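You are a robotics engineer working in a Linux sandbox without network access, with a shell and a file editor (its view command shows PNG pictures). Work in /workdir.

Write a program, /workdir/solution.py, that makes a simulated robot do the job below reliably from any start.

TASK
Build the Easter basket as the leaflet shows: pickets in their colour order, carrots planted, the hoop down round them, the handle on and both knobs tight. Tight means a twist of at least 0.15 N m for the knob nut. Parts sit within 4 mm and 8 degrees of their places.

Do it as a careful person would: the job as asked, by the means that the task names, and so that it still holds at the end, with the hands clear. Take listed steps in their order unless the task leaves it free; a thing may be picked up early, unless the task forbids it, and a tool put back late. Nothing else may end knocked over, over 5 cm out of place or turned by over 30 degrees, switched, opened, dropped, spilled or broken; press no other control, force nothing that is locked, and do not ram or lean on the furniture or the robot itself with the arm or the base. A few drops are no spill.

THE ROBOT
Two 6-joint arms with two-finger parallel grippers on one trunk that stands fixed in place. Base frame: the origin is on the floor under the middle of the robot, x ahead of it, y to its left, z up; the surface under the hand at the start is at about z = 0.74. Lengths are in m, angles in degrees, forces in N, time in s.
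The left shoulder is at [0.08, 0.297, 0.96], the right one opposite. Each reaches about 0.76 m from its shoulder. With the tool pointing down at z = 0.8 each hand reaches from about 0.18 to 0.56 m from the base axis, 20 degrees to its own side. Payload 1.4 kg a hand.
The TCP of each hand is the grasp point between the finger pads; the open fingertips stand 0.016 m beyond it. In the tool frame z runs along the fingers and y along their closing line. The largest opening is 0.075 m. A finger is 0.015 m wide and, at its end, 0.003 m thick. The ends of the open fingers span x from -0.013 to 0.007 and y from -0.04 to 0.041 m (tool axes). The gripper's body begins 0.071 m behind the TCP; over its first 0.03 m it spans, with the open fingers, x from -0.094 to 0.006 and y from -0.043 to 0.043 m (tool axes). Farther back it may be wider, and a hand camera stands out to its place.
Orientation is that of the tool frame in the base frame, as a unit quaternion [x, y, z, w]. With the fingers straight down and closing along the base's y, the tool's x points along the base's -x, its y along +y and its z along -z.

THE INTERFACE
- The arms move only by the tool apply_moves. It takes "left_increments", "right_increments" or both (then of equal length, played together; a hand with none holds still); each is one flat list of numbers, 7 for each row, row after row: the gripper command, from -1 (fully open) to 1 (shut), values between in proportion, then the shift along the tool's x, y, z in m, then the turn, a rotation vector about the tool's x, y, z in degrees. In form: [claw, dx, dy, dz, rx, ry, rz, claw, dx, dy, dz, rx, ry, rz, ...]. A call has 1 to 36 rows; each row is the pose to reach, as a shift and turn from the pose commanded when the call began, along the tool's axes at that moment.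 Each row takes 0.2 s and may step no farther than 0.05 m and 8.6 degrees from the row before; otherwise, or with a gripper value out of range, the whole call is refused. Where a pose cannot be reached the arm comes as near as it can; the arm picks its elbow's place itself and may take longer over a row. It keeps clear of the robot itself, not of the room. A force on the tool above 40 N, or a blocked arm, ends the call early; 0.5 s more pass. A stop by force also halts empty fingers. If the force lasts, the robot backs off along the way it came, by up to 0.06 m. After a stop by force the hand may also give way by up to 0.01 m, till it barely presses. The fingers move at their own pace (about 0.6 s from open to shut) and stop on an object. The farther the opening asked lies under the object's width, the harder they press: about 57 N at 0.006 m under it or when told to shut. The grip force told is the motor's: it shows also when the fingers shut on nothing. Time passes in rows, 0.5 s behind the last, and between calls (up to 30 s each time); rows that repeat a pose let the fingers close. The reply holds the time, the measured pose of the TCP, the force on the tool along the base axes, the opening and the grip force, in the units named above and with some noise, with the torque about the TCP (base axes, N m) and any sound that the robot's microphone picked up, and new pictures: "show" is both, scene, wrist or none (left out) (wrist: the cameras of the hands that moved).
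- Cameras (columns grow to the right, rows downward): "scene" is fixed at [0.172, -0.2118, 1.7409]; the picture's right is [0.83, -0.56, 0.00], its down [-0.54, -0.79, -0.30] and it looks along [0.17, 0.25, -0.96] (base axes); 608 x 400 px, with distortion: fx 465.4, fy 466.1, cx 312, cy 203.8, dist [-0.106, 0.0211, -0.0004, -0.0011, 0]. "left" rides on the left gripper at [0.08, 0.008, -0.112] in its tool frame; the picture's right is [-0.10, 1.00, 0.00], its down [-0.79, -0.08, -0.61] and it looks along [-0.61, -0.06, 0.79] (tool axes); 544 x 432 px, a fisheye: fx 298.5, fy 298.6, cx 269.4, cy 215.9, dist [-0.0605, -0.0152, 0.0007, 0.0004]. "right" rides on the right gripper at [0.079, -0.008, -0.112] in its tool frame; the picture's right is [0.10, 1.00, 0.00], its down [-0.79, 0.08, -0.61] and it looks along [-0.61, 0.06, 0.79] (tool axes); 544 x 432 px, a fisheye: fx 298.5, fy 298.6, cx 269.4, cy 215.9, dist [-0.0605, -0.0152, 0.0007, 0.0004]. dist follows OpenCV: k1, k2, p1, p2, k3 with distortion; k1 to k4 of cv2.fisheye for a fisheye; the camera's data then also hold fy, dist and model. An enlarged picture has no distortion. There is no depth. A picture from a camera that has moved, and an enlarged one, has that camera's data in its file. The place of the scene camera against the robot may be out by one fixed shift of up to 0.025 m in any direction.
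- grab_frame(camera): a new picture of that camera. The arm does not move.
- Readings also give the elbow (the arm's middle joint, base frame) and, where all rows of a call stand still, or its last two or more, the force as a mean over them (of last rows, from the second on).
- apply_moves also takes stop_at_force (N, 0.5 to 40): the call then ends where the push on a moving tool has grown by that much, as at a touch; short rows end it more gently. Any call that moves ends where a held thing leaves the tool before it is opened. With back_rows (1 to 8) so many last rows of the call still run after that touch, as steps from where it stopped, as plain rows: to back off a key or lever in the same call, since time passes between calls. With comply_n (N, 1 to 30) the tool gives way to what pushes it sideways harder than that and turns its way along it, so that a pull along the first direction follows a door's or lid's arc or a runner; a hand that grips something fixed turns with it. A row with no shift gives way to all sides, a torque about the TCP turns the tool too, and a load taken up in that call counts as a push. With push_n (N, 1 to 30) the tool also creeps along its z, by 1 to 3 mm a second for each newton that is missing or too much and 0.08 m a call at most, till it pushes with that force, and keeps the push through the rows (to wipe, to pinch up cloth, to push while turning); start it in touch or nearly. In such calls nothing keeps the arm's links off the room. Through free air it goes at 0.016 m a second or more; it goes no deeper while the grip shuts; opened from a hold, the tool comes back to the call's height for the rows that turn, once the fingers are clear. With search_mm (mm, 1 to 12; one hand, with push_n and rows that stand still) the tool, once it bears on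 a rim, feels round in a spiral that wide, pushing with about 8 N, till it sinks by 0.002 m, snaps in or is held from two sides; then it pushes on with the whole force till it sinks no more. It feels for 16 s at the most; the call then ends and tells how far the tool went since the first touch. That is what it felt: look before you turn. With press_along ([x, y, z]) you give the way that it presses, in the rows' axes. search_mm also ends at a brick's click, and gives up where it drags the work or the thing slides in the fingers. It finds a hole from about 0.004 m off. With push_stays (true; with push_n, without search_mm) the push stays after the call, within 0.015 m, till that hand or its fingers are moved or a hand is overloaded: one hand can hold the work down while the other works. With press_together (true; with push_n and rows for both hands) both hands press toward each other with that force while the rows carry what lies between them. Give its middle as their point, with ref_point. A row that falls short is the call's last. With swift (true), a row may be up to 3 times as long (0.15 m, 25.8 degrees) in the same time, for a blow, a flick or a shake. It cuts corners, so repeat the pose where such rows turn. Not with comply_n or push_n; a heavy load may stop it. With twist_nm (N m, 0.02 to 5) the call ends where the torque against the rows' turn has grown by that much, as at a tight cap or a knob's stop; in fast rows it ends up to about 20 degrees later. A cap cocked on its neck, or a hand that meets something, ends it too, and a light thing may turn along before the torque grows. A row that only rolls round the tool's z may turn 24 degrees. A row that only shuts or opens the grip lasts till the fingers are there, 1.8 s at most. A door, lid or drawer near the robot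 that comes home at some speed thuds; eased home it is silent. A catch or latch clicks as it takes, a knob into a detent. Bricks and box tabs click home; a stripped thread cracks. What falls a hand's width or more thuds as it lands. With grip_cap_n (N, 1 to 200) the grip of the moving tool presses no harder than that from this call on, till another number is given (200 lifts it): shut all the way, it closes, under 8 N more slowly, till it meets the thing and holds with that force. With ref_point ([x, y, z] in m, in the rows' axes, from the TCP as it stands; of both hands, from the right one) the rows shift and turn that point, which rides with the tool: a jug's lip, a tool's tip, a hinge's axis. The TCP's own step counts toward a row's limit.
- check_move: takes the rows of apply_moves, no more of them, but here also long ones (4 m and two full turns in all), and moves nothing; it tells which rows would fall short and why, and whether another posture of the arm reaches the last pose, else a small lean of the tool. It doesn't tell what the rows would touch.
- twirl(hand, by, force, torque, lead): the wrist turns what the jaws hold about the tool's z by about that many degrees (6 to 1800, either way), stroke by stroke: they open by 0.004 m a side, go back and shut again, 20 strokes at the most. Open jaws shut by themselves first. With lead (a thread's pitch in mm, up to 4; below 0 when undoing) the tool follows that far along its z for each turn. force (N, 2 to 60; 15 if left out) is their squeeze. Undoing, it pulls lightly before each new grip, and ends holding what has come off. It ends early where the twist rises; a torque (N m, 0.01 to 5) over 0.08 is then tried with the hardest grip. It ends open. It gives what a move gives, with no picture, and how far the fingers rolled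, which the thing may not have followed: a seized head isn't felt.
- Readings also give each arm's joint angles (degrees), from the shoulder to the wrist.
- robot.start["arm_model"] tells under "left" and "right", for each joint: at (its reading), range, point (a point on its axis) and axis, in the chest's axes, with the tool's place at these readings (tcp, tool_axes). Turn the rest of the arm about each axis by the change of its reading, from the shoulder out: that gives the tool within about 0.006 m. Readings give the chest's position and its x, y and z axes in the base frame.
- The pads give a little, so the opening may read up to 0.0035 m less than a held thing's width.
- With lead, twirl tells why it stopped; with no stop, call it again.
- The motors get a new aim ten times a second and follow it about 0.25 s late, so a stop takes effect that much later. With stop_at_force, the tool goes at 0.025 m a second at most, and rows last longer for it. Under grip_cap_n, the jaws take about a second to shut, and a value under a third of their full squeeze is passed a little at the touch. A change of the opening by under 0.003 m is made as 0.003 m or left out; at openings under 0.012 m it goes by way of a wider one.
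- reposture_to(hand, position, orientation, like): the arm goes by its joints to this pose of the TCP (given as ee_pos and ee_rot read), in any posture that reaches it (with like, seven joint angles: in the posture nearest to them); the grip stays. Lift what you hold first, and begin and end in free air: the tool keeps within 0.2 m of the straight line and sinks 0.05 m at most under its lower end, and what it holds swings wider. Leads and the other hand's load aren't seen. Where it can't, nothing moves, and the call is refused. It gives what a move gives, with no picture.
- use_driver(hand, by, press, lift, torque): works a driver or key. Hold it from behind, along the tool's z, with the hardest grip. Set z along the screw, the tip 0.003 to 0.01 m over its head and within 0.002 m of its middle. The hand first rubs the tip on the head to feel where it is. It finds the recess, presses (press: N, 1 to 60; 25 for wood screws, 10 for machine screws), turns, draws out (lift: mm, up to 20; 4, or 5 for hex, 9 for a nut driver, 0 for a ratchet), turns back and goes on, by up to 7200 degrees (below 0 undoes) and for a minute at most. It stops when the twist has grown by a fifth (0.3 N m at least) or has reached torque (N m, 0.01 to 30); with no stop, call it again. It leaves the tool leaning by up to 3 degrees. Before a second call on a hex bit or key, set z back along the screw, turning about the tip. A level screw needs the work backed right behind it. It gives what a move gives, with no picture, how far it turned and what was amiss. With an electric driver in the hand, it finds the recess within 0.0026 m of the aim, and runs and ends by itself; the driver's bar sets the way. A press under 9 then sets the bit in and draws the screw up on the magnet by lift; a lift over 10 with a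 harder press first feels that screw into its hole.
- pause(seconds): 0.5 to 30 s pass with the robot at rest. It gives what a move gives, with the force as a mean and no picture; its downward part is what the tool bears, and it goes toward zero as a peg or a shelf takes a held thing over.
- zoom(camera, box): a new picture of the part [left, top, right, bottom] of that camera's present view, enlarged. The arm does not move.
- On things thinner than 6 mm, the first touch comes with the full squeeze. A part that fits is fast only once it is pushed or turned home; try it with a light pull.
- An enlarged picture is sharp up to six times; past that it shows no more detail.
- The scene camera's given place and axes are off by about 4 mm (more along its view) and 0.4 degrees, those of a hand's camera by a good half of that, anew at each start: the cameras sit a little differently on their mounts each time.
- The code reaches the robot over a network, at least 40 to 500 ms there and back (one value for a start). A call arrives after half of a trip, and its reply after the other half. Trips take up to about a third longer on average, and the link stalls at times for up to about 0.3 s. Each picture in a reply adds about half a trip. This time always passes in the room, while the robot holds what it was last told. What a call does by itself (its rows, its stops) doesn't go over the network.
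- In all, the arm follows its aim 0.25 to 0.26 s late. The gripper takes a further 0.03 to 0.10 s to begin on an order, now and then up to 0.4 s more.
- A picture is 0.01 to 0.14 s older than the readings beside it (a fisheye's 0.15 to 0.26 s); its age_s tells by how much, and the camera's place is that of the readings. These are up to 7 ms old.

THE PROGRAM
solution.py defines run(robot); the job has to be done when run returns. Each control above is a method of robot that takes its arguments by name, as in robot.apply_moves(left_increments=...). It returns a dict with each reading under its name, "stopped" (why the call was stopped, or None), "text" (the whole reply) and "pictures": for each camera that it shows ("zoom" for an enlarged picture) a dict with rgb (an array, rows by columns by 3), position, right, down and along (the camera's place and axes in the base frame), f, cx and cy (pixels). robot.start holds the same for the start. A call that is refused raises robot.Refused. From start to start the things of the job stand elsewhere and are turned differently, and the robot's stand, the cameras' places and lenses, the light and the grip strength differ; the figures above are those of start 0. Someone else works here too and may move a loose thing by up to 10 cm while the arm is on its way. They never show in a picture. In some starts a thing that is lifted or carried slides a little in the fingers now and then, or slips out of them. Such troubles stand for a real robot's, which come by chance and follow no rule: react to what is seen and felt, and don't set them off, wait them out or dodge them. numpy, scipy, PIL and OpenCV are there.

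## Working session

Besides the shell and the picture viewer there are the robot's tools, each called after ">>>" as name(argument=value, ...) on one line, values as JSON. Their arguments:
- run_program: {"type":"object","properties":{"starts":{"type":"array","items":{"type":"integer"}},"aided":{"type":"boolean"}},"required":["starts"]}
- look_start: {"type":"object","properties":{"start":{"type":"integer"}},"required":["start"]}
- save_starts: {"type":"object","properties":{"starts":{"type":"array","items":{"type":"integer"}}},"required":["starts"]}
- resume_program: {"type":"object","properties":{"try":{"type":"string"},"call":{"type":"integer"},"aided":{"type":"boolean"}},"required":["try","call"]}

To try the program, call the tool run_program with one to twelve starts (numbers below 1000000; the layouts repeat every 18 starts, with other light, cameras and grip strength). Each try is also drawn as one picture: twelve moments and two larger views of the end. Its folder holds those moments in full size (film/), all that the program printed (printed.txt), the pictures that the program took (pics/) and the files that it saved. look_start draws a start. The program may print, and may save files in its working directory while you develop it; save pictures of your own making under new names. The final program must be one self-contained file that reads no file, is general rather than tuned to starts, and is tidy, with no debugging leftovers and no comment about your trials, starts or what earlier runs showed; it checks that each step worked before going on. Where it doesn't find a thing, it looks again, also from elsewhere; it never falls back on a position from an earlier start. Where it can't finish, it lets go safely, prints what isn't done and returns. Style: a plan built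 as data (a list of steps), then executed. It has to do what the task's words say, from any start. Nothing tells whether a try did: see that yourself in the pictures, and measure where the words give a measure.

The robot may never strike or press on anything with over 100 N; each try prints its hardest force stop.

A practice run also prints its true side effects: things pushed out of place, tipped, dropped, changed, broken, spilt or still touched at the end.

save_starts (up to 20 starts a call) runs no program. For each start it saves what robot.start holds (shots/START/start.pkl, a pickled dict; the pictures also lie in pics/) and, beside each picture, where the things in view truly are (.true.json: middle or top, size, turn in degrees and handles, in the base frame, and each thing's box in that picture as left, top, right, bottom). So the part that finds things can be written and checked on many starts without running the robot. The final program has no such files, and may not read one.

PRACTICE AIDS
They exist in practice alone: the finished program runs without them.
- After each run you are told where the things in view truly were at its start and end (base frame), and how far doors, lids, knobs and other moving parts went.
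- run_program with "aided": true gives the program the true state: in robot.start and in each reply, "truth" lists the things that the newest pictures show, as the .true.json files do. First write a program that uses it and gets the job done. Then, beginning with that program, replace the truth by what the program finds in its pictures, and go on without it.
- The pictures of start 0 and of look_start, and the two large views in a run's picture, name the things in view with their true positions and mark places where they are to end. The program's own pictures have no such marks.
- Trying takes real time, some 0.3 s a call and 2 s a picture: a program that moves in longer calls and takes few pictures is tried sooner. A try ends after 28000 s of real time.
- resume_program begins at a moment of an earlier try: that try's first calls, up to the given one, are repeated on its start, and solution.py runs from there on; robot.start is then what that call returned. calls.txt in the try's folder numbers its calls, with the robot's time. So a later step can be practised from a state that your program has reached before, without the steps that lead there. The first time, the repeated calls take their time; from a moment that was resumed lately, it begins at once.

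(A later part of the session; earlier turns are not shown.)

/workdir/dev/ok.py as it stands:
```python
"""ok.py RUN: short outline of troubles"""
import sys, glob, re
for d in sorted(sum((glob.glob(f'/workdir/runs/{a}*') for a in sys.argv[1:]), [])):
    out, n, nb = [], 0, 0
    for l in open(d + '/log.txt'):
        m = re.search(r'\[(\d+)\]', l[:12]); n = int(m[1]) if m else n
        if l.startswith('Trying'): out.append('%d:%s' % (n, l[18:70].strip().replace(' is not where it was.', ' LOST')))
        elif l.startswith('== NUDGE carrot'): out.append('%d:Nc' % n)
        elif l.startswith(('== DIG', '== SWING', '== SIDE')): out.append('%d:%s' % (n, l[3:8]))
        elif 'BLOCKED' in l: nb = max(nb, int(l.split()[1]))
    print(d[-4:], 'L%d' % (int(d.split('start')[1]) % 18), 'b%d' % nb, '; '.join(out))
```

```bash
cd /workdir && cat src/f_hand.py src/h_plan.py
```

```text
# ---------------------------------------------------------------- moving

class Trouble(Exception):
    """A step did not go as meant; it may be tried again."""


class Stopped(Trouble):
    """The robot ended a move early."""


class Cornered(Stopped):
    """The arm has come up against the robot's own body."""


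def told_pose(reply, hand):
    return pose(Rotation.from_quat(reply[hand + "_ee_rot"]).as_matrix(), reply[hand + "_ee_pos"])


class Hand(Arm):
    """An arm with its gripper, led so that the friction of its joints is made up for."""

    FRICTION = np.array([0.25, 0.33, 0.48, 0.55, 0.49, 0.39])
    FRICTION_PER_LOAD = np.array([0, 0.06, 0, 0, 0, 0])
    STIFFNESS = np.array([80, 80, 80, 10, 10, 10]) * DEG
    MOST_STRAIN = 12

    def __init__(self, cell, name, reply):
        super().__init__(cell.belief, name, joints_for(name, told_pose(reply, name)))
        self.cell, self.aim, self.opening = cell, told_pose(reply, name), 75.0
        self.lead = np.array([-self.FRICTION, self.FRICTION]) + (0, -0.05, -0.15, 0, 0, 0)
        self.side = 1 if name == "left" else -1
        self.grasp, self.failures, self.press = None, 0, 0.0
        self.read(reply)

    def read(self, reply):
        self.moved_to(joints_for(self.name, told_pose(reply, self.name)))
        self.width, self.squeeze = reply[self.name + "_width"] / MM, reply[self.name + "_grip_force"]
        self.force, self.moment = np.array(reply[self.name + "_force"]), np.array(reply[self.name + "_moment"])

    def held(self):
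        return next((t for t in self.cell.things if t.parent is self), None)

    def holds(self, grasp):
        return grasp.holding[0] < self.width < grasp.holding[1] and self.squeeze > 4

    def body(self, opening=None):
        parts = [(hand_shape(round(self.width if opening is None else opening)), np.eye(4))]
        return Body(parts + [(t.shape, inverse(self.pose()) @ t.pose()) for t in self.cell.riders(self)])

    def skin(self):
        """Points on the hand and round the forearm."""
        elbow, wrist = (frame[:3, 3] for frame in links(self.name, self.q)[2:4])
        forearm = np.linspace(elbow, wrist, 8)[:, None] + block((-1, 1), (-1, 1), (-1, 1)) * 25 * MM
        return np.vstack([carry(self.pose(), hand_shape(round(self.width)).skin), *forearm])

    def slack(self, tools):
        """Degrees left to the nearest joint limit at these true poses."""
        offset, footing = self.error.reshape(-1, 6)[[0, 4]] * self.spread[[0, 4]]
        return slack_of(joints_for(self.name, shift(*-footing[:3]) @ tools) - offset)

    def room(self, body, tool, cloud, enough=30 * MM, floor=TABLE):
        """How far the hand at that pose, and the end of its forearm, stay from the cloud and the table.

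        The robot guards its trunk by the motors' readings, so the pose that these would tell must be clear of it, too.
        """
        frames = links(self.name, joints_for(self.name, tool))
        forearm = np.linspace(frames[3][:3, 3], frames[2][:3, 3], 6)[:3]
        near = cloud[cloud[:, 2] > forearm[:, 2].min() - 40 * MM - enough]
        apart = np.linalg.norm(near[:, None] - forearm, axis=-1).min(initial=1.0)
        rooms = [body.clearance(tool, cloud, enough, floor), apart - 40 * MM]
        if tool[0, 3] < 0.33:
            rooms.append(body.clearance(tool_at(self.name, self.reading_for(tool)), self.cell.trunk.shape.skin, enough, -1))
        return min(rooms)

    def burden(self):
        """Where in tool axes the weight of what is held acts, and that weight."""
        solids = [(solid.weight, carry(inverse(self.pose()) @ t.pose(), solid.middle))
                  for t in self.cell.riders(self) for solid in t.shape.solids]
        total = sum(weight for weight, _ in solids)
        return sum((weight / total * at for weight, at in solids), np.zeros(3)), total

    def aims(self, path):
        """The commands that bring the joints through these readings, and the way each joint goes last."""
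        self.load = middle, weight = self.burden()
        rest, way, aims = self.q.copy(), np.zeros(6), []
        for q in path:
            moves = abs(q - rest) > 0.025
            way, rest = np.where(moves, np.sign(q - rest), way), np.where(moves, q, rest)
            give = levers(self.name, q) / self.STIFFNESS[:, None]
            press = min(self.press, self.MOST_STRAIN / abs(give[:, 2]).max())
            strain = give @ np.r_[0, 0, weight - press, np.cross(tool_at(self.name, q)[:3, :3] @ middle, (0, 0, weight))]
            friction = (self.lead[1] - self.lead[0]) / 2 + self.FRICTION_PER_LOAD * abs(self.weight_on_joints(q))
            aim = rest + strain + self.lead.mean(0) + way * friction
            aims.append(tool_at(self.name, np.clip(aim, JOINT_LOW - 2, JOINT_HIGH + 2)))
        return aims, way

    def send(self, aims, opening=None, **options):
        """Command these poses, one row each."""
        todo, self.opening = list(aims), self.opening if opening is None else opening
        longest = np.array([0.048, 8.3 * DEG]) * (3 if options.get("swift") else 1)
        while todo:
            rows, last = [], np.zeros(6)
            while todo and len(rows) < 36 * 7 and np.linalg.norm(last[3:]) < 179 * DEG - longest[1]:
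                step = gap(self.aim, todo[0])
                size = max(*np.linalg.norm((step - last).reshape(2, 3), axis=1) / longest, 1)
                last = last + (step - last) / size
                todo = todo if size > 1 else todo[1:]
                rows += [1 - self.opening / 37.5, *last[:3], *last[3:] / DEG]
            reply = self.cell.call("apply_moves", **{self.name + "_increments": [float(v) for v in rows]}, **options)
            self.aim = nudged(self.aim, last)
            behind = np.linalg.norm(gap(self.aim, tool_at(self.name, self.q)).reshape(2, 3), axis=1)
            if reply["stopped"] or "short" in reply["text"] or (behind / (1 + self.press / 12) > (70 * MM, 15 * DEG)).any():
                self.aim = tool_at(self.name, self.q)
                if "commanded pose is now" not in reply["text"]:
                    self.begin_anew()
                reason = Cornered if "robot's body" in reply["text"] else Stopped
                raise reason(f"the {self.name} arm stopped: {reply['stopped'] or 'it fell short'}")

    def begin_anew(self):
        """Make the present pose the commanded one."""
        turned = Rotation.from_matrix(self.aim[:3, :3]).as_quat()
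        self.cell.call("reposture_to", hand=self.name, position=self.aim[:3, 3].tolist(), orientation=turned.tolist())

    def sidestep(self):
        """Get a little away from the robot's own body, to the side that has the most room."""
        body, cloud = self.body(), self.cell.cloud(self)
        steps = [shift(*unit(np.array(way)) * 10 * MM) for way in itertools.product((0, 1), (-1, 0, 1), (0, 1)) if any(way)]
        for step in sorted(steps, key=lambda step: -self.room(body, step @ self.pose(), cloud)):
            with contextlib.suppress(Cornered):
                return self.send([step @ self.aim])

    def follow(self, path, opening=None, free=False, press=0.0, **options):
        """Go through these joint readings, pressing down with a force; in free air, learn from what is missing at the end."""
        if slack_of(np.array(path)).min() < min(-2, slack_of(self.q) - 0.5):
            raise Trouble("out of reach")
        self.press = press
        (aims, way), moved = self.aims(path), abs(path[-1] - self.q) > 0.5
        try:
            self.send(aims, opening, **options)
        except Cornered:
            self.sidestep()
            raise
        if abs(path[-1] - self.q).max() > 8:
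            self.ease()
            raise Stopped(f"the {self.name} arm is held back")
        if free:
            self.lead += np.clip(path[-1] - self.q, -0.4, 0.4) * moved * np.where([way < 0, way > 0], 0.3, 0.1)

    def line(self, target, stride):
        """Joint readings along a straight line to a true pose, that far apart."""
        start = self.pose()
        step = gap(start, target)
        n = int(max(np.linalg.norm(step[:3]), np.linalg.norm(step[3:]) * 0.15) / stride) + 1
        play = np.clip(self.play + (self.reading_for(target, self.play) - self.q) / 0.15, -1, 1)
        return [self.reading_for(blend(start, target, k / n), play) for k in range(1, n + 1)]

    def sweep(self, tools, **options):
        """Go through these true poses, one to a row."""
        path, play = [self.q], self.play
        for tool in tools:
            play = np.clip(play + (self.reading_for(tool, play) - path[-1]) / 0.15, -1, 1)
            path.append(self.reading_for(tool, play))
        self.follow(path[1:], **options)

    def glide(self, target, stride=6 * MM, free=False, **options):
        self.follow(self.line(target, stride), free=free, **options)

    def grip(self, opening, **options):
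        self.send([self.aim], opening, **options)

    def ease(self):
        """Stop pressing on whatever is touched."""
        self.follow([self.q])

    def raised(self, tool, height):
        """That much higher, with the fingers swung outward or inward as far as the reach asks."""
        out = unit((tool[:3, 3] - SHOULDER_AT[self.name]) * (1, 1, 0))
        tools = np.array([pose(turn(np.cross(out, (0, 0, a * DEG))) @ tool[:3, :3], tool[:3, 3] + (0, 0, height))
                          for a in sorted(range(-30, 70, 2), key=abs)])
        slack = self.slack(tools)
        return tools[np.argmax(slack >= min(3, slack.max()))]

    def detours(self, target):
        """Lists of poses by which the hand might get to the target, the plainest first."""
        start, rng = self.pose(), np.random.default_rng(0)
        ends = sorted((start[2, 3], target[2, 3]))
        yield [target]
        for top in (ends[0] + 0.03, ends[0] + 0.06, *(ends[1] + np.array([0.02, 0.04, 0.07, 0.1, 0.13, 0.16, 0.2]))):
            up, down = ([self.raised(end, h) for h in np.linspace(0, top - end[2, 3], int((top - end[2, 3]) / 0.03) + 2)[1:]]
                        if top > end[2, 3] else [] for end in (start, target))
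            yield up + down[::-1] + [target]
        for _ in range(150):
            up, down = ([self.raised(shift(*aside * part) @ end, rise * part) for part in (0.3, 1)]
                        for end, aside, rise in zip((start, target), rng.normal(size=(2, 2)) * 0.04, rng.uniform(0.03, 0.2, 2)))
            yield up + down[::-1] + [target]

    def level_ways(self, target):
        """The detours that keep the held thing upright, in steps so short that it stays so between them."""
        for vias in self.detours(target):
            if all(lean_of(via @ self.held().at) < 2.5 for via in vias):
                yield [blend(a, b, k / 12) for a, b in zip([self.pose()] + vias, vias) for k in range(1, 13)]

    def route(self, target, opening):
        """Joint readings, one to a row, of a way to the target that keeps clear of everything; slow for the laden base."""
        body, cloud, laden = self.body(max(self.width, opening)), self.cell.cloud(self), len(self.cell.riders(self)) > 1
        ends = [(end[:3, 3], self.room(body, end, cloud)) for end in (self.pose(), target)]
        swing = max(0.12, np.linalg.norm(body.corners[body.corners[:, 2] > -0.05], axis=1).max())

        def rows(widening, vias):
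            path, here = [], self.q
            for via in vias:
                there, part = self.reading_for(via), 0.0
                if slack_of(there) < -1.5:
                    return None
                sweep = np.linalg.norm(gap(tool_at(self.name, here), tool_at(self.name, there)).reshape(2, 3), axis=1) @ (1, swing)
                while part < 1:
                    tool = self.truly(here + (there - here) * part, self.play)
                    room = self.room(body, tool, cloud, 50 * MM)
                    if room < min(14 * MM, *(min(0.7 * c, c) - MM + widening * np.linalg.norm(tool[:3, 3] - p) for p, c in ends)):
                        return None
                    stride = 5 * MM if laden else max(0.8 * room, 6 * MM)
                    part = min(1, part + min(stride / (sweep + 1e-6), 7 / (abs(there - here).max() + 1e-6)))
                    path.append(here + (there - here) * part)
                here = there
            return path

        ways = (rows(widening, vias) for widening in (0.15, 0.07, 0.02) for vias in self.detours(target))
        if laden:
            ways = itertools.chain((rows(0.07, vias) for vias in self.level_ways(target)), ways)
        path = next(filter(None, ways), None)
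        if path is None:
            raise Trouble("no free way")
        return path

    def travel(self, target, opening=None):
        """Go to a pose by a free way. The fingers open meanwhile, or at its end if they lack the room at its start."""
        opening = self.opening if opening is None else opening
        if opening < self.opening - 20:
            self.grip(opening)
        cramped = opening > self.opening and self.room(self.body(opening), self.pose(), self.cell.cloud(self)) < 10 * MM
        meanwhile = self.opening if cramped else opening
        path = self.route(target, meanwhile)
        self.follow(path + path[-1:], meanwhile, free=True)
        if cramped:
            self.grip(opening)

    def park(self):
        rest = shift(0.25, 0.45 * self.side, 1.0) @ grasp_frame(30 * self.side)
        if np.linalg.norm(gap(self.pose(), rest)[:3]) > 0.05:
            self.travel(rest)


# ---------------------------------------------------------------- choosing hands, grasps and stops on the way

Miss = collections.namedtuple("Miss", "x y height lean turn")


class Seat:
    """A pose in a host (None: the room) to which a thing is lowered.

    `levels` are the heights above it (mm) at which the thing passes an edge, `release` the one at which it is let go,
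    `marks` the points of the thing that must meet their holes or posts, `over_post` whether they meet posts,
    `spin` the degrees by which the thing is then turned clockwise, and `lift` how high above all edges it comes.
    """

    def __init__(self, host, at, levels=(), release=0.0, marks=((0, 0, 0),), over_post=False, spin=0, kind=None, lift=16):
        self.host, self.at, self.levels, self.release = host, at, levels, release
        self.marks, self.over_post, self.spin, self.kind = np.array(marks, float), over_post, spin, kind
        self.lift, self.hover = lift, max(levels, default=0) + lift
        self.leeway, self.failures = 3.3 if host and not release else 6.5, 0

    def pose(self):
        return self.host.pose() @ self.at if self.host else self.at

    def miss(self, thing):
        """How far the thing is off, in mm and degrees."""
        off = inverse(self.pose()) @ thing.pose()
        turned = wrapped(yaw_of(off), 360 / len(thing.kind.variants)) * (not thing.kind.round)
        return Miss(*off[:3, 3] / MM, lean_of(off), turned)

    def righted(self, thing):
        """The pose of a thing that leans in here, were it stood upright on its foot."""
        off = inverse(self.pose()) @ thing.pose()
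        return self.pose() @ shift(*off[:3, 3]) @ about("z", yaw_of(off))

    def has(self, thing):
        """Whether the thing sits here. Only a carrot has the play to tip so far that its middle is out of place."""
        miss, off = self.miss(thing), np.linalg.norm(thing.middle() - carry(self.pose(), thing.shape.middle))
        upright = off < 4 * MM and miss.lean < 7.5 if thing.name == "carrot" else np.hypot(miss.lean, miss.turn) < 10
        return thing.seat is self and np.linalg.norm(miss[:3]) < 3.5 and upright

    def next_aim(self, blocked):
        """The offset (x, y, turn) at which the thing will likeliest go in, given those at which it did not."""
        def near(a, b):
            d = (a[:, None] - b)[..., None]
            x, y, _ = self.marks.T * DEG
            return np.hypot(d[..., 0, :] - d[..., 2, :] * y, d[..., 1, :] + d[..., 2, :] * x).max(-1) < 0.6

        if not blocked:
            return np.zeros(3)
        offsets = np.random.default_rng(0).normal(size=(900, 3)) * (1, 1, 0.4 * (len(self.marks) > 1))
        offsets *= 0.6 + 0.04 * len(blocked)
        return offsets[np.argmax(near(offsets, offsets) @ 0.25 ** near(offsets, np.array(blocked)).sum(1))]


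@functools.lru_cache(maxsize=None)
def hand_corners(opening):
    """The points of the hand that may be its lowest, one to a column."""
    fingers = [(x, opening / 2 + y, z) for x, y, z in ((6, 2.8, 16), (-3, 2.8, 16), (-21, 5, -4))]
    body = [(-96, 43, -47), (6, 43, -60), (104, 24, -114), (-82, 27, -205)]
    return np.array([(x * MM, y * side * MM, z * MM, 1) for side in (-1, 1) for x, y, z in fingers + body]).T


def reach_costs(hand, seats, grasps, variants, margin=2.5, floor=TABLE - 0.5 * MM):
    """How ill each grasp suits the arm at each seat, in each of the thing's equal turns; infinite if not at all."""
    poses = np.array([at_mm(z=seat.release) @ seat.pose() for seat in seats])
    tools = poses[:, None, None] @ (variants @ np.array([g.at for g in grasps])[:, None])
    above = np.array([at_mm(z=seat.hover - seat.release) for seat in seats])[:, None, None] @ tools
    behind = tools @ np.array([at_mm(z=-g.approach) for g in grasps])[:, None]
    slack = np.min([hand.slack(t) for t in (tools, above, behind)], 0)
    cost = np.array([g.cost for g in grasps])[:, None] + (2.5, 6) @ np.exp(-np.maximum(slack, 0)[..., None, :] / ((6,), (2.5,)))
    lowest = (tools[..., 2, :] @ np.array([hand_corners(g.open) for g in grasps])).min(-1)
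    cost = np.where((slack > margin) & (lowest > floor), cost, np.inf)
    for k, seat in enumerate(seats):
        if seat.spin:
            cost[k] = np.max([np.roll(cost[k], n, -1) for n in range(seat.spin * len(variants) // 360 + 1)], 0)
    return cost


def narrowness(room_of, cloud, place, seat, grasp, variant):
    """How ill the nearness of the cloud suits a hand that comes to a thing at a place, turns it there and goes."""
    tool = place @ variant @ grasp.at
    room = room_of(open_hand(round(grasp.width)), tool, cloud, 10 * MM, floor=-1)
    for near in (tool, tool @ at_mm(z=-grasp.approach / 2), tool @ at_mm(z=-grasp.approach),
                 *(at_mm(z=h) @ tool for h in np.arange(seat.hover - seat.release, 0, -20)),
                 *(place @ about("z", -a) @ variant @ grasp.at for a in range(seat.spin, 0, -15))):
        room = min(room, room_of(open_hand(round(grasp.open)), near, cloud, 10 * MM, floor=-1))
        if room < 1.5 * MM:
            return np.inf
    return 5 * (1 - room / (10 * MM)) ** 2


def crowding(cell, hand, thing, seat, grasp, variant, cloud):
    """How ill a grasp suits the surroundings of a seat: how near it comes to them, and how much they hide."""
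    place = at_mm(z=seat.release) @ seat.pose()
    riders = [carry(place @ inverse(thing.pose()) @ t.pose(), t.shape.skin) for t in cell.riders(thing)]
    cost = narrowness(hand.room, np.vstack([cloud, *riders]), place, seat, grasp, variant)
    if cost == np.inf:
        return cost
    camera = at_mm(z=8) @ place @ variant @ grasp.at @ cell.mounts[hand.name]
    screens = [screen for screen in cell.screens(camera, thing) if not screen[2]]
    outline = Outline(cell.lenses[hand.name], thing.shape, inverse(camera) @ at_mm(z=8) @ place, screens, 1)
    return cost + 6 * max(0.85 - outline.count / max(outline.whole, 1), 0)


@functools.lru_cache(maxsize=None)
def open_hand(opening):
    return Body([(hand_shape(opening), np.eye(4))])


def plan_moves(cell, thing, goal, stops=(), hooks=()):
    """The cheapest way to get a thing to its goal: its cost, and (seat, hand, grasp, variant) for each take and put."""
    hands, laden = list(cell.hands.values()), bool(cell.riders(thing))
    grasps = hooks or [grasp for grasp in thing.kind.grasps if not (laden and grasp.rough)]
    variants = thing.kind.variants[:1 if laden or hooks else None]
    seats = [Seat(None, thing.pose(), [thing.depth()], lift=goal.lift), goal, *stops]
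    costs = np.stack([reach_costs(hand, seats, grasps, variants) for hand in hands], 1)
    if thing.parent in hands:
        grasps.append(copy.copy(thing.parent.grasp))
        grasps[-1].at, grasps[-1].cost = inverse(thing.at), 0.0
        held = [reach_costs(hand, seats, grasps[-1:], variants, 0 if hand is thing.parent else np.inf, TABLE - 4 * MM)
                for hand in hands]
        costs = np.concatenate([costs, np.stack(held, 1)], 2)
        costs[0] = np.inf
        costs[0, hands.index(thing.parent), -1, 0] = 0
        costs[1, :, -1] += 5 * thing.parent.failures
    costs[1] += np.array([3.0 * bool(g.rough and goal.host) for g in grasps])[:, None]
    costs[2:] += np.array([2.0 * bool(seat.kind) + 5 * seat.failures for seat in stops]).reshape(-1, 1, 1, 1)
    checked, cloud = costs == 0, cell.hindrances(thing)
    for distrust in np.linspace(0.2, 20, 2500):
        hoped = costs + distrust * ~checked
        best = hoped.min(-1).reshape(len(seats), -1)
        to_go = np.where(np.arange(len(seats)) == 1, 0, np.inf)
        for _ in range(4):
            holding = (best + to_go[:, None]).min(0)
            to_go[2:] = (best[2:] + holding).min(1) + 7
        total, here, moves = (best[0] + holding).min(), 0, []
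        if not np.isfinite(total):
            break
        while here != 1 and len(moves) < 10:
            way = (best[here] + holding).argmin()
            there = (best[:, way] + to_go).argmin()
            moves += [(s, *divmod(way, len(grasps))) for s in (here, there)]
            here = there
        moves = [(*move, hoped[move].argmin()) for move in moves]
        if all(checked[move] for move in moves):
            return total, [(seats[s], hands[h], grasps[g], variants[v]) for s, h, g, v in moves]
        for s, h, g, v in {move for move in moves if not checked[move]}:
            costs[s, h, g, v] += crowding(cell, hands[h], thing, seats[s], grasps[g], variants[v], cloud)
            checked[s, h, g, v] = True
    return np.inf, []


def plan_touch(cell, thing, grasps, spin=0):
    """The best way to work on a thing that stays in its seat: the cost, the hand, the grasp and the variant."""
    hands, variants, cloud = list(cell.hands.values()), thing.kind.variants, cell.scenery(thing)
    seat, best = Seat(thing.seat.host, thing.seat.at, spin=spin), (np.inf, None, None, None)
    seats = [seat] if spin else [seat, Seat(None, thing.leaning(grasps[0].at[2, 3]), lift=0)]
    costs = np.array([reach_costs(hand, seats, grasps, variants).max(0) for hand in hands])
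    for h, g, v in zip(*np.unravel_index(np.argsort(costs, None), costs.shape)):
        if costs[h, g, v] < best[0]:
            cost = costs[h, g, v] + crowding(cell, hands[h], thing, seat, grasps[g], variants[v], cloud)
            if cost < best[0] and not spin:
                cost += narrowness(hands[h].room, cloud, thing.leaning(grasps[g].at[2, 3]), seat, grasps[g], variants[v])
            best = min(best, (cost, hands[h], grasps[g], variants[v]), key=lambda way: way[0])
    return best


def table_room(cell, without):
    """For each cell of AREA, how far it is from all things but one, and from unknown table."""
    def filled(points):
        image = np.zeros(AREA.shape[:2], np.uint8)
        return cv2.fillConvexPoly(image, cv2.convexHull(np.stack(cell_of(points)[::-1], -1).astype(np.int32)), 1)

    free = cv2.dilate(filled(cell.ground), np.ones((9, 9), np.uint8))
    for thing in cell.things:
        if thing.found and thing.parent is None and thing not in (without, cell.trunk, cell.backdrop):
            free[filled(thing.corners()) > 0] = 0
    return cv2.distanceTransform(free, cv2.DIST_L2, 5) * GRID


def resting_places(room, kind, rest, stride, turns):
    """Poses all over the table in which a thing could rest, and the room that each leaves round it."""
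    footprint = np.unique(np.rint(carry(rest, kind.shape.skin)[:, :2] / (2 * GRID)), axis=0) * 2 * GRID
    spots = AREA[::stride, ::stride][room[::stride, ::stride] > 0]
    poses = [lying(x, y, yaw) @ rest for yaw in turns for x, y in spots]
    left = [room[cell_of(spots[:, None] + footprint @ about("z", yaw)[:2, :2].T)].min(1) for yaw in turns]
    return np.array(poses), np.concatenate(left)
```

```bash
cd /workdir && cat src/d_arm.py src/g_cell.py && python3 dev/ok.py 075_start2063 2>/dev/null | head -40; ls dev
```

```text
# ---------------------------------------------------------------- the arms' geometry

SHOULDER_AT = {"left": np.array([0.06, 0.3, 0.96]), "right": np.array([0.06, -0.3, 0.96])}
UPPER_ARM, FOREARM, FOREARM_BEND = 0.264, np.hypot(0.245, 0.06), np.arctan2(0.245, 0.06) / DEG
WRIST_LINK, HAND_LENGTH, CRANK = 0.074, 0.1663, 0.044
JOINT_LOW = np.array([-140, -88, -180, -88, -88, -118])
JOINT_HIGH = np.array([140, 118, 175, 88, 88, 118])


def links(hand, q):
    """The frames of the six joints and of the tool, at joint angles q (degrees)."""
    steps = (pose(None, SHOULDER_AT[hand]) @ about("z", q[0]), shift(0.02) @ about("y", q[1]),
             shift(z=UPPER_ARM) @ about("y", q[2] - 90), shift(0.245, 0, 0.06) @ about("y", q[3] - 90),
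             shift(z=-WRIST_LINK) @ about("x", q[4]), about("z", q[5]), shift(-CRANK, 0, -HAND_LENGTH) @ DOWN)
    return list(itertools.accumulate(steps, np.matmul))


def tool_at(hand, q):
    return links(hand, q)[-1]


def levers(hand, q):
    """The torque that each joint bears for a force and a moment at the TCP."""
    *frames, tool = links(hand, q)
    axes = np.array([frame[:3, k] for frame, k in zip(frames, (2, 1, 1, 1, 0, 2))])
    return np.c_[np.cross(axes, tool[:3, 3] - np.array(frames)[:, :3, 3]), axes]


def joints_for(hand, tools):
    """Joint angles for one tool pose or a stack of them; too far a pose gives an overstretched elbow."""
    x, y, z, p = (tools[..., :3, k] for k in range(4))
    wrist = p - HAND_LENGTH * z - CRANK * x - SHOULDER_AT[hand]
    swing = np.arctan2(wrist[..., 1], wrist[..., 0])
    out = np.stack([np.cos(swing), np.sin(swing), 0 * swing], -1)
    side = np.stack([-np.sin(swing), np.cos(swing), 0 * swing], -1)
    pitch = np.arctan2(-(z * out).sum(-1), -z[..., 2])
    r = np.hypot(wrist[..., 0], wrist[..., 1]) - 0.02 + WRIST_LINK * np.sin(pitch)
    h = wrist[..., 2] + WRIST_LINK * np.cos(pitch)
    cosine = (r * r + h * h - UPPER_ARM ** 2 - FOREARM ** 2) / (2 * UPPER_ARM * FOREARM)
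    bend = np.arccos(np.clip(cosine, -1, 1))
    shoulder = np.arctan2(r, h) - np.arctan2(FOREARM * np.sin(bend), UPPER_ARM + FOREARM * np.cos(bend))
    elbow = bend + (90 - FOREARM_BEND) * DEG
    q = [swing, shoulder, elbow - np.maximum(cosine - 1, 0), pitch + np.pi - shoulder - elbow,
         np.arcsin(np.clip((z * side).sum(-1), -1, 1)), np.arctan2(-(x * side).sum(-1), (y * side).sum(-1))]
    return np.stack(q, -1) / DEG


def slack_of(q):
    """Degrees left to the nearest joint limit; toward the stretched elbow, 2 mm of reach count as a degree."""
    bend = (q[..., 2] - 90 + FOREARM_BEND) * DEG
    stretch = np.where(bend > 0, 1 - np.cos(bend), bend) * UPPER_ARM * FOREARM / (UPPER_ARM + FOREARM)
    return np.minimum(np.minimum(q - JOINT_LOW, JOINT_HIGH - q).min(-1), stretch / (2 * MM) - 0.6)


# ---------------------------------------------------------------- looking

class Cell:
    """The robot, its cameras and the things before it."""

    def __init__(self, robot):
        self.robot, self.belief, self.things, self.kinds = robot, Belief(), [], kinds()
        self.hands = {name: Hand(self, name, robot.start) for name in HANDS}
        self.lenses = {name: Lens(picture) for name, picture in robot.start["pictures"].items()}
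        self.balance = {name: table_tone(picture) for name, picture in robot.start["pictures"].items()}
        self.mounts = {name: inverse(told_pose(robot.start, name)) @ self.lenses[name].told for name in HANDS}
        self.cameras = {name: Node(self.belief, self.mounts[name], doubt(2.2, 0.25), self.hands[name]) for name in HANDS}
        self.cameras["scene"] = Node(self.belief, self.lenses["scene"].told, doubt(15, 0.5))
        self.trunk, self.backdrop = self.add("trunk"), self.add("backdrop")
        self.trunk.at, self.trunk.found, self.ground = at_mm(-10, 0, 5), True, np.zeros((0, 2))

    def add(self, kind):
        self.things.append(Thing(self.belief, self.kinds[kind]))
        return self.things[-1]

    def call(self, method, **arguments):
        try:
            reply = getattr(self.robot, method)(**arguments)
        except self.robot.Refused as refusal:
            raise Trouble(f"{method} was refused: {refusal}") from None
        for name, hand in self.hands.items():
            if name + "_force" in reply:
                hand.read(reply)
        return reply

    def riders(self, node):
        return [thing for thing in self.things if thing.rides_on(node)]

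    def scenery(self, without):
        """Surface points of all things, less one and what rides on it."""
        return np.vstack([carry(t.pose(), t.shape.skin) for t in self.things
                          if t.found and t is not without and not t.rides_on(without)])

    def hindrances(self, thing):
        """Surface points of all that is in the way of taking a thing; the fingertips may graze what it has fallen on."""
        return self.scenery(thing) - (0, 0, 3 * MM * thing.askew)

    def cloud(self, hand):
        """Surface points of all that stands in this hand's way."""
        return np.vstack([self.scenery(hand)] + [other.skin() for other in self.hands.values() if other is not hand])

    def note_ground(self, *things):
        """Where a part of the kit has stood is free table; the leaflet stands behind all of that."""
        self.ground = np.vstack([self.ground] + [t.corners()[:, :2] for t in things])
        self.backdrop.at, self.backdrop.found = shift(self.ground[:, 0].max() + 18 * MM, 0, TABLE), True

    def view(self, camera, points=None):
        """A new picture, enlarged on these points of the room if any are given."""
        if points is None:
            picture = self.call("grab_frame", camera=camera)["pictures"][camera]
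        else:
            lens = self.lenses[camera]
            pixels = lens.project(carry(inverse(self.cameras[camera].pose()), points))
            half = np.clip(np.ptp(pixels, axis=0).max() / 2 + 10, 46, 150)
            middle = np.clip((pixels.min(0) + pixels.max(0)) / 2, half, lens.size - half)
            picture = self.call("zoom", camera=camera, box=[int(v) for v in (*middle - half, *middle + half)])["pictures"]["zoom"]
        view = View(camera, picture, self.balance[camera])
        if camera in self.hands:
            self.hands[camera].moved_to(joints_for(camera, view.told @ inverse(self.mounts[camera])))
        return view

    def screens(self, camera, node):
        """The things that may hide a node from a camera at that pose."""
        return [(t.shape, inverse(node.pose() if t.rides_on(node) else camera) @ t.pose(), t.rides_on(node))
                for t in self.things if (t.found or t.rides_on(node)) and t not in (node, self.backdrop)]

    def fit(self, view, node, shape, spread):
        camera = self.cameras[view.camera].pose()
        hands = [(hand_shape(round(h.width)), inverse(camera) @ h.pose(), False) for h in self.hands.values() if h is not node]
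        return track(view, shape, inverse(camera) @ node.pose(), spread + doubt(0.15, 0.1), self.screens(camera, node) + hands)

    def accept(self, view, node, fit):
        """Learn from a fit; but not how a round thing is turned, and hardly how a standing carrot slants or how far
        a small thing in the fingers is from the camera."""
        floor = doubt(0.08, (0.06, 0.06, 1000 if node in self.things and node.kind.round else 0.06))
        if node.name == "carrot":
            floor = floor + (doubt_at(at_mm(z=-75), 0.3, (8, 8, 0)) if node.seat else doubt(0.4, 0.5))
        if node.parent is self.hands.get(view.camera, self) and node.shape.size < SMALL:
            sight = unit(inverse(fit.place)[:3, 3])
            aside = unit(np.cross(sight, (0, 0, 1)))
            vague = block_diag([sight * 15 * MM, np.cross(aside, sight) * 0.3 * MM], np.cross(sight, (0, 0, 10 * DEG)))
            floor = floor + vague.T @ vague
        soften = np.linalg.inv(np.eye(6) + fit.information @ floor)
        self.belief.learn(self.cameras[view.camera], node, fit.place, soften @ fit.information, soften @ fit.pull)

    def measure(self, view, thing):
        """Learn a thing's pose from a view. False if it is not about where it is believed, None if it is out of sight."""
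        expected, spread = self.belief.expect(self.cameras[view.camera], thing)
        fit = self.fit(view, thing, thing.shape, spread)
        if fit.count < (15 if fit.seen > 0.1 else 40) or np.trace(spread[:3, :3]) > (thing.shape.size / 2) ** 2:
            return None
        if fit.share < 0.85:
            wider = self.fit(view, thing, thing.shape, spread + thing.unrest())
            fit = wider if wider.share > fit.share + 0.06 and wider.count > 0.6 * fit.count else fit
        on_posts = thing.seat is not None and thing.shape.size > SMALL
        if fit.fair < 0.7 - 0.12 * min(thing.false_alarms + on_posts, 2):
            votes = [self.measure(view, rider) for rider in self.riders(thing) if rider.found]
            return None if votes.count(True) > votes.count(False) + 1 else False
        if fit.share < 0.45:
            return None
        if fit.surprise(expected, spread + doubt(0.15, 0.1), thing.unrest()) > 14:
            in_other_hand = isinstance(thing.parent, Arm) and thing.parent.name != view.camera
            if fit.count < (100 if on_posts else 35) or in_other_hand and fit.share < 0.92:
                return None
            thing.loosen(thing.unrest())
        self.accept(view, thing, fit)
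        return True

    def seems_lifted(self, view, seat, height):
        """Whether a view shows that the host of a seat has been lifted by about that height."""
        host, fits = seat.host, []
        for at in (shift(z=height) @ host.at, host.at):
            host.at = at
            fits.append(self.fit(view, host, host.shape, doubt(3, 3)))
        fit = max(fits, key=lambda fit: fit.share * (fit.count > 25))
        seen = self.cameras[view.camera].pose() @ fit.place @ seat.at
        return fit.count > 25 and fit.share > 0.6 and seen[2, 3] - seat.pose()[2, 3] > height / 2

    def measure_fingers(self, view):
        hand = self.hands[view.camera]
        fit = self.fit(view, hand, hand_shape(round(hand.width)), self.belief.expect(self.cameras[view.camera], hand)[1])
        if fit.share > 0.7:
            self.accept(view, hand, fit)

    def overlaps(self, thing):
        """Whether the thing is believed to be where another one is."""
        def apart(a, b):
            return Body([(a.shape, np.eye(4))]).clearance(a.pose(), carry(b.pose(), b.shape.skin), floor=0)

        return any(min(apart(thing, t), apart(t, thing)) < -4.5 * MM
                   or t.kind is thing.kind and np.linalg.norm(t.middle() - thing.middle()) < 12 * MM for t in self.things
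                   if t.found and t not in (thing, thing.parent, self.backdrop, self.trunk) and not t.rides_on(thing))

    def covered(self, view, thing, counts):
        """The pixels of a view that show such solids of other things as count."""
        mask, back = np.zeros(view.size[::-1], np.uint8), inverse(self.cameras[view.camera].pose())
        for other in self.things:
            for solid in other.shape.solids if other.found and other not in (thing, self.backdrop, self.trunk) else ():
                corners = carry(other.pose(), solid.corners)
                if counts(solid.paint, corners) and view.shows(carry(back, corners)).any():
                    cv2.fillConvexPoly(mask, cv2.convexHull(np.rint(view.project(carry(back, corners))).astype(np.int32)), 1)
        return mask

    def unexplained(self, view, thing, paint):
        """How much of a paint of the thing each pixel shows, but for that of other things."""
        return view.painted(paint) * (1 - self.covered(view, thing, lambda other, _: other == paint))

    def votes(self, view, thing):
        """For each paint of the thing, each pixel's vote in a poll."""
        hidden = self.covered(view, thing, lambda _, corners: corners[:, 2].max() > TABLE + 25 * MM)
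        shown = np.array([self.unexplained(view, thing, paint) for paint in thing.kind.paints])
        return shown - 0.8 * (1 - shown) * (1 - np.maximum(hidden, view.painted("finger")))

    def floor(self, without):
        """For each cell of AREA, the height above which a thing may show."""
        floor = np.where(AREA[..., 0] < self.backdrop.at[0, 3] - 8 * MM, TABLE, np.inf)
        points = self.scenery(without)
        points = points[points[:, 2] < TABLE + 20 * MM]
        np.maximum.at(floor, cell_of(points), points[:, 2])
        return cv2.erode(cv2.dilate(floor, np.ones((3, 3))), np.ones((5, 5))) - 2 * MM

    def unladen(self, view, thing, place):
        """The share of the parts in a rack that a view does not show, were the rack at that place."""
        middles = [carry(place @ t.at, t.shape.middle) for t in self.riders(thing)]
        if not (middles and thing.name.endswith("rack")):
            return 0.0
        return 1 - np.max([sampled(view.painted(p), view.project(np.array(middles))) for p in (*COLOURS, "carrot")], 0).mean()

    def spot(self, view, thing, allowed, rests, seats=()):
        """Look for a thing all over a view: on the table, and in these seats or part of the way into them."""
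        def suppose(seat, at):
            if seat:
                thing.put(seat.host, at, doubt((0.4, 0.4, 3 if at[2, 3] > seat.at[2, 3] else 0), 0))
                thing.loosen(thing.unrest())
            else:
                thing.put(None, at, doubt_at(pose(at[:3, :3]), (60, 60, 0.2), (0.05, 0.05, 30)))
            thing.seat = seat
            return self.belief.expect(camera, thing)

        camera, best, before = self.cameras[view.camera], (0.74, None), thing.pose()
        paint = self.unexplained(view, thing, thing.kind.paint)
        guesses = [(None, max(at @ thing.kind.variants, key=lambda turned: (turned * before)[:3, :3].sum()))
                   for at in likely_poses(view, camera.pose(), paint, thing.kind, rests, allowed)]
        guesses += [(seat, seat.at @ at_mm(z=z)) for seat in seats if seat.host.found for z in np.arange(0, max(seat.levels) + 1, 6)]
        for seat, at in guesses:
            expected, spread = suppose(seat, at)
            fit = self.fit(view, thing, thing.shape, spread if seat else doubt_at(pose(at[:3, :3]), (4, 4, 6), (1.5, 1.5, 4)))
            merit = fit.share * min(1, 0.5 + fit.seen + 0.02 * len(self.riders(thing))) - 0.25 * self.unladen(view, thing, fit.place)
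            merit += (-0.06 if at[2, 3] > seat.at[2, 3] else 0.04) if seat else 0
            if (fit.count >= 25 and merit > best[0] and not self.overlaps(thing)
                    and fit.surprise(expected, spread, doubt(100, 30)) < (100 if view.camera == "scene" else 30)):
                best = merit, fit, seat, at
        thing.put(None, before, np.zeros((6, 6)))
        if best[1]:
            suppose(*best[2:])
            self.accept(view, thing, best[1])
            thing.found = True
        return thing.found
2063 L11 b5 173:left arm stopped: it fell short.; 183:left arm stopped: it fell short.; 193:left arm stopped: it fell short.; 322:picket rack LOST; 332:of reach.; 356:lilac picket LOST; 565:yellow picket LOST; 575:yellow picket LOST; 588:yellow picket LOST; 601:yellow picket LOST; 612:yellow picket LOST; 623:yellow picket LOST; 634:yellow picket LOST; 647:yellow picket LOST; 658:yellow picket LOST; 669:yellow picket LOST; 682:yellow picket LOST; 693:yellow picket LOST
_cfg.py
a1.py
a2.py
a3.py
a4.py
b1.py
b2.py
b3.py
bl.py
c1.py
c2.py
c3.py
c4.py
cal.pkl
cam0.py
d1.py
ds.pkl
dv.py
e1.py
e2.py
e3.py
e4.py
ed.py
f1.py
f2.py
f3.py
g1.py
h1.py
h2.py
h3.py
h4.py
h5.py
h6.py
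h7.py
h8.py
h9.py
hk1.py
hk2.py
hk3.py
k1.py
k2.py
k3.py
k4.py
k5.py
kin0.py
lf.py
log.py
m1.py
m2.py
m3.py
m4.py
m5.py
n1.py
n2.py
n3.py
n4.py
n5.py
ok.py
probe.npy
probe2.pkl
q1.py
q10.py
q11.py
q12.py
q13.py
q2.py
q20.py
q3.py
q4.py
q5.py
q6.py
q7.py
q8.py
q9.py
rec.py
replay.py
s1.py
s2.py
s3.py
s4.py
s5.py
s6.py
s7.py
s8.py
s9.py
setup.py
sv
t1.py
t2.py
t3.py
t4.py
t5.py
t6.py
t7.py
t8.py
ts.py
tw.py
txt.py
u1.py
u2.py
u3.py
u4.py
views.pkl
w1.py
w2.py
w3.py
w4.py
w5.py
w6.py
w7.py
w8.py
x1.py
x2.py
x3.py
x4.py
x5.py
xlib.py
y1.py
y10.py
y2.py
y3.py
y4.py
y5.py
y6.py
y7.py
y8.py
y9.py
```

```bash
cd /workdir && cat lg.sh tr.sh dev/ok.py dev/n5.py dev/q2.py dev/y3.py
```

```text
#!/bin/sh
# lg.sh RUN START FROM TO [see]: the log between these calls
awk -v a=$3 -v b=$4 '{ if (match(substr($0,1,10), /\[[0-9]+\]/)) n=substr($0,RSTART+1,RLENGTH-2)+0; if (n>=a && n<=b) print }' /workdir/runs/$1_start$2/log.txt | if [ -z "$5" ]; then grep -v " see "; else grep -v "rack share"; fi | sed 's/  */ /g; s/ M \[[^]]*\]//; s/\[ /[/g; s/ \]/]/g' | cut -c1-140
#!/bin/sh
# tr.sh NNN... : the outline of runs
for d in /workdir/runs/$1_start${2:-*}; do echo "$(basename $d): $(python3 - $d <<'PY'
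import sys,re
out=[];n=0
for l in open(sys.argv[1]+'/log.txt'):
    m=re.search(r'\[(\d+)\]',l[:12]); n=int(m[1]) if m else n
    if l.startswith('== TAKE'): w=l.split(); out.append(w[2][0]+':'+w[3][:4]+('*' if 'rough' in l else ''))
    elif 'BLOCKED' in l:
        k=l.split()[1]
        if k!='1': out.pop()
        out.append('b'+k)
    elif l.startswith('== LOWER') and ' base [' not in l: out.append('>stop')
    elif l.startswith('== TIGHTEN'): out.append('T'+l.split()[2][0])
    elif l.startswith('== NUDGE'): out.append('N%.0f'%float(l.split()[-1]))
    elif l.startswith('== NO WIT'): out.append('nw')
    elif l.startswith('== SIDEST'): out.append('SIDE')
    elif l.startswith('== SWING'): out.append('SWING')
    elif l.startswith('== LOCATE'): out.append('LOC')
    elif l.startswith('== DROP'): out.append('DROP%d'%n)
    elif l.startswith('== DIG'): out.append('DIG')
    elif l.startswith('   found at') and 'askew' in l: out.append('askew')
    elif l.startswith('Trying'): out.append('!!%d(%s)'%(n,l[14:80].strip()))
    elif l.startswith('FITTED'): out.append('+')
print(' '.join(out).replace(' +','+'), '| calls', n)
PY
)"; done
"""ok.py RUN: short outline of troubles"""
import sys, glob, re
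for d in sorted(sum((glob.glob(f'/workdir/runs/{a}*') for a in sys.argv[1:]), [])):
    out, n, nb = [], 0, 0
    for l in open(d + '/log.txt'):
        m = re.search(r'\[(\d+)\]', l[:12]); n = int(m[1]) if m else n
        if l.startswith('Trying'): out.append('%d:%s' % (n, l[18:70].strip().replace(' is not where it was.', ' LOST')))
        elif l.startswith('== NUDGE carrot'): out.append('%d:Nc' % n)
        elif l.startswith(('== DIG', '== SWING', '== SIDE')): out.append('%d:%s' % (n, l[3:8]))
        elif 'BLOCKED' in l: nb = max(nb, int(l.split()[1]))
    print(d[-4:], 'L%d' % (int(d.split('start')[1]) % 18), 'b%d' % nb, '; '.join(out))
import pickle, sys
exec(open('/workdir/solution.py').read().split('# ---- dev harness')[0])
np.set_printoptions(precision=1, suppress=True, linewidth=200)
f = open('/workdir/runs/%s/rec.pkl' % sys.argv[1], 'rb'); h = sys.argv[2]; want = list(map(int, sys.argv[3:]))
for n in range(max(want) + 1):
    m, kw, r = pickle.load(f)
    if n in want:
        v = np.array(kw.get(h + '_increments', [0] * 7)).reshape(-1, 7)
        print(n, m, len(v), np.r_[v[-1, 1:4] * 1000, v[-1, 4:]], np.array(r[h + '_ee_pos']) * 1000, joints_for(h, told_pose(r, h)), r[h + '_force'], [l for l in r['text'].split('\n') if not l.startswith(('clock', 'left', 'right', 'chest'))])
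import sys, os; os.makedirs('/tmp/q', exist_ok=True); os.chdir('/tmp/q')
exec(open('/workdir/solution.py').read()); P=builtins.print
class R: start = {}; Refused = Exception
def why(job, th, seat, tag):
    G=th.kind.grasps; V=th.kind.variants
    for h in job.hands:
        c=reach_costs(h,[seat],G,V)[0]; cl=job.cell.cloud(h,th); out=[]
        for g in range(len(G)):
            vs=[v for v in range(len(V)) if np.isfinite(c[g,v])]
            if vs:
                cs=[c[g,v]+crowding(job.cell,h,th,seat,G[g],V[v],cl) for v in vs]
                out.append('%d%s:%.1f'%(g,'*'*G[g].rough,min(cs)))
        P('  ',tag,h.name,' '.join(out))
for f in sys.argv[1:]:
    job = restore(R, '/workdir/runs/' + f); b = job.base
    k=min(job.undone()); todo=[g for g in job.seats[k] if g not in job.fitted]
    g,th=job.next_part(todo)
    P(f,'base',b.pose()[:2,3],'%.0f'%yaw_of(b.pose()),th.name,th.pose()[:3,3],'in',th.parent and th.parent.name,'goal',g.pose()[:3,3], [(t.name,t.pose()[:2,3].round(2).tolist(),round(yaw_of(t.pose()))) for t in job.loose[1:3]])
    if th.parent in job.hands:
        h=th.parent; gr=copy.copy(h.grasp); gr.at=inverse(th.at); P('  held', (gap(h.grasp.at, gr.at)/U6).round(1), 'slack now', h.slack(h.pose()))
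        P('  ', reach_costs(h,[g],[gr],th.kind.variants,0)[0,0].round(1), [round(crowding(job.cell,h,th,g,gr,v,job.cell.cloud(h,th)),1) for v in th.kind.variants])
    else:
        for t in job.spare(g): why(job,t,Seat(None,t.pose(),[t.depth()]),'from %s'%t.pose()[:2,3])
    why(job,th,g,'to')
def run(robot):
    if FROM: job = restore(robot, '/workdir/runs/' + FROM)
    else: job = Builder(Rec(robot), PLAN)
    drive(job, lambda: (job.work(), job.stand_back()))
```

```bash
cd /workdir && ./tr.sh 075 2063; ./lg.sh 075 2063 162 200; python3 dev/n5.py 075_start2063 left 171 172 173 183 193; python3 dev/n5.py 075_start2063 right 173 183 193 203
```

```text
075_start2063: l:base >stop l:lila b1+ l:blue b3+ l:yell+ l:pink+ nw l:carr !!173(the left arm stopped: it fell short.) !!183(the left arm stopped: it fell short.) !!193(the left arm stopped: it fell short.) >stop l:carr+ l:carr+ l:carr+ nw nw r:base >stop l:lila !!322(the picket rack is not where it was.) LOC l:lila !!332(out of reach.) l:lila* b1 !!356(the lilac picket is not where it was.) >stop l:lila b5+ l:blue b2+ l:yell b3+ l:pink* >stop l:pink+ r:hoop+ nw !!565(the yellow picket is not where it was.) LOC !!575(the yellow picket is not where it was.) LOC !!588(the yellow picket is not where it was.) LOC !!601(the yellow picket is not where it was.) LOC !!612(the yellow picket is not where it was.) LOC !!623(the yellow picket is not where it was.) LOC !!634(the yellow picket is not where it was.) LOC !!647(the yellow picket is not where it was.) LOC !!658(the yellow picket is not where it was.) LOC !!669(the yellow picket is not where it was.) LOC !!682(the yellow picket is not where it was.) LOC !!693(the yellow picket is not where it was.) | calls 695
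[163] t282 l grip 10 F [2.8 -0.6 4.5] w 13.3 15.2
[164] t285 l glide z112.0 err [0.5 0.2 -0.6 -0.1 0.1 0.1] F [-2.3 -0.2 -2.4] w 13.0 18.4
== LOWER left carrot base [0.375 -0.025 0.747]
[167] t291 l travel [0.373 -0.026 0.854] err [0. -0. 1.2 0.1 0. 0.] F [0.9 0.1 0.4] w 13.0 18.6
[169] t299 r travel [0.437 -0.148 0.858] err [0.9 -0.4 -0.6 0.4 0.1 0.] F [-7.5 -1.8 -0.3] w 74.9 0.0
[170] t300 l glide z110.9 err [-0.3 -0.3 0.1 0.1 0.1 0.] F [-0.3 0.3 0.7] w 13.0 18.0
[173] t302 l glide z89.6 err [-1. 0. 0.4 -0.3 -0.1 0.] F [-2.2 1.7 1.1] w 13.0 18.6
Trying again: the left arm stopped: it fell short.
CHECKPOINT 175 fitted 4 real 379
== LOWER left carrot base [0.375 -0.025 0.747]
[176] t312 r travel [0.25 -0.45 1.] err [1. 1.5 1. 0. 0.2 -0.3] F [2.8 -1.6 1.2] w 74.9 0.1
[177] t314 l travel [0.373 -0.026 0.854] err [-0.6 -0.8 0.2 0.1 -0.1 0.1] F [-1.1 0.2 -1.] w 13.0 18.1
[179] t322 r travel [0.437 -0.149 0.858] err [0.8 -1.5 -0.3 0.4 0.2 -0.1] F [-3.7 -1.1 -0.2] w 74.9 0.2
[180] t323 l glide z110.7 err [1.2 -0.9 2.1 0.2 -0.1 -0.4] F [-0.4 0.6 0.7] w 13.0 17.9
[183] t325 l glide z89.1 err [-0.6 -0.8 0.9 -0.1 -0.3 0.4] F [-0.6 -0.8 1.5] w 13.0 18.0
Trying again: the left arm stopped: it fell short.
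CHECKPOINT 185 fitted 4 real 398
== LOWER left carrot base [0.375 -0.025 0.747]
[186] t335 r travel [0.25 -0.45 1.] err [0.7 1.2 0.3 0.1 0.1 -0.1] F [1.7 -0.2 0.6] w 74.9 0.0
[187] t337 l travel [0.374 -0.026 0.853] err [-0.7 -1.1 0. -0.1 -0.2 0.2] F [0.2 -0.8 -1.8] w 13.0 18.3
[189] t345 r travel [0.437 -0.149 0.858] err [3.1 -1.3 0.2 0.5 0.2 -0.2] F [-2. 0.2 0.1] w 74.9 0.1
[190] t346 l glide z110.1 err [1.3 -1.8 3.3 0.3 -0.1 0.1] F [3.1 -3.7 -0.1] w 13.0 18.3
[193] t348 l glide z89.4 err [-0. -0.7 2.6 0.2 -0.3 -0.] F [-1.4 0.2 2.] w 13.0 18.0
Trying again: the left arm stopped: it fell short.
CHECKPOINT 195 fitted 4 real 418
== LOWER left carrot carrot rack [0.361 0.247 0.747]
[196] t359 r travel [0.25 -0.45 1.] err [-0.2 1.6 0.7 -0. 0.1 0.1] F [1.2 -0.3 0.7] w 74.9 0.1
[197] t366 l travel [0.36 0.247 0.854] err [0.4 -0.9 1.2 -0.2 -0.1 0.1] F [-0.3 0.4 0.4] w 13.0 17.7
[199] t371 r travel [0.246 0.063 0.95] err [1.9 -3.6 -1.2 0.3 0.7 0.2] F [0.3 -1. 0.2] w 74.9 0.1
[200] t372 l glide z110.5 err [0.3 -0.1 0.6 0.1 0.1 0.] F [0.2 -0.5 2.1] w 13.0 18.0
173 apply_moves 1 [0 0 0 0 0 0] [ 435.  -137.3  856.7] [ 13.2  44.   75.3  75.8  38.9 111.6] [-2.7, 0.1, -0.4] []
183 apply_moves 1 [0 0 0 0 0 0] [ 434.2 -138.8  856.5] [ 13.1  44.   75.4  76.   38.7 111.9] [-3.7, -1.4, -0.4] []
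193 apply_moves 1 [0 0 0 0 0 0] [ 436.4 -138.9  856.9] [ 13.   44.4  74.6  76.4  38.8 112.1] [-1.9, -0.6, 0.0] []
203 apply_moves 1 [0 0 0 0 0 0] [237.1  73.  950. ] [ 64.9   9.6 105.2  30.5  -2.6  -6.9] [1.1, -0.8, 0.6] []Traceback (most recent call last):
  File "/workdir/dev/n5.py", line 9, in <module>
    print(n, m, len(v), np.r_[v[-1, 1:4] * 1000, v[-1, 4:]], np.array(r[h + '_ee_pos']) * 1000, joints_for(h, told_pose(r, h)), r[h + '_force'], [l for l in r['text'].split('\n') if not l.startswith(('clock', 'left', 'right', 'chest'))])
                                                                      ~^^^^^^^^^^^^^^^
KeyError: 'left_ee_pos'
```

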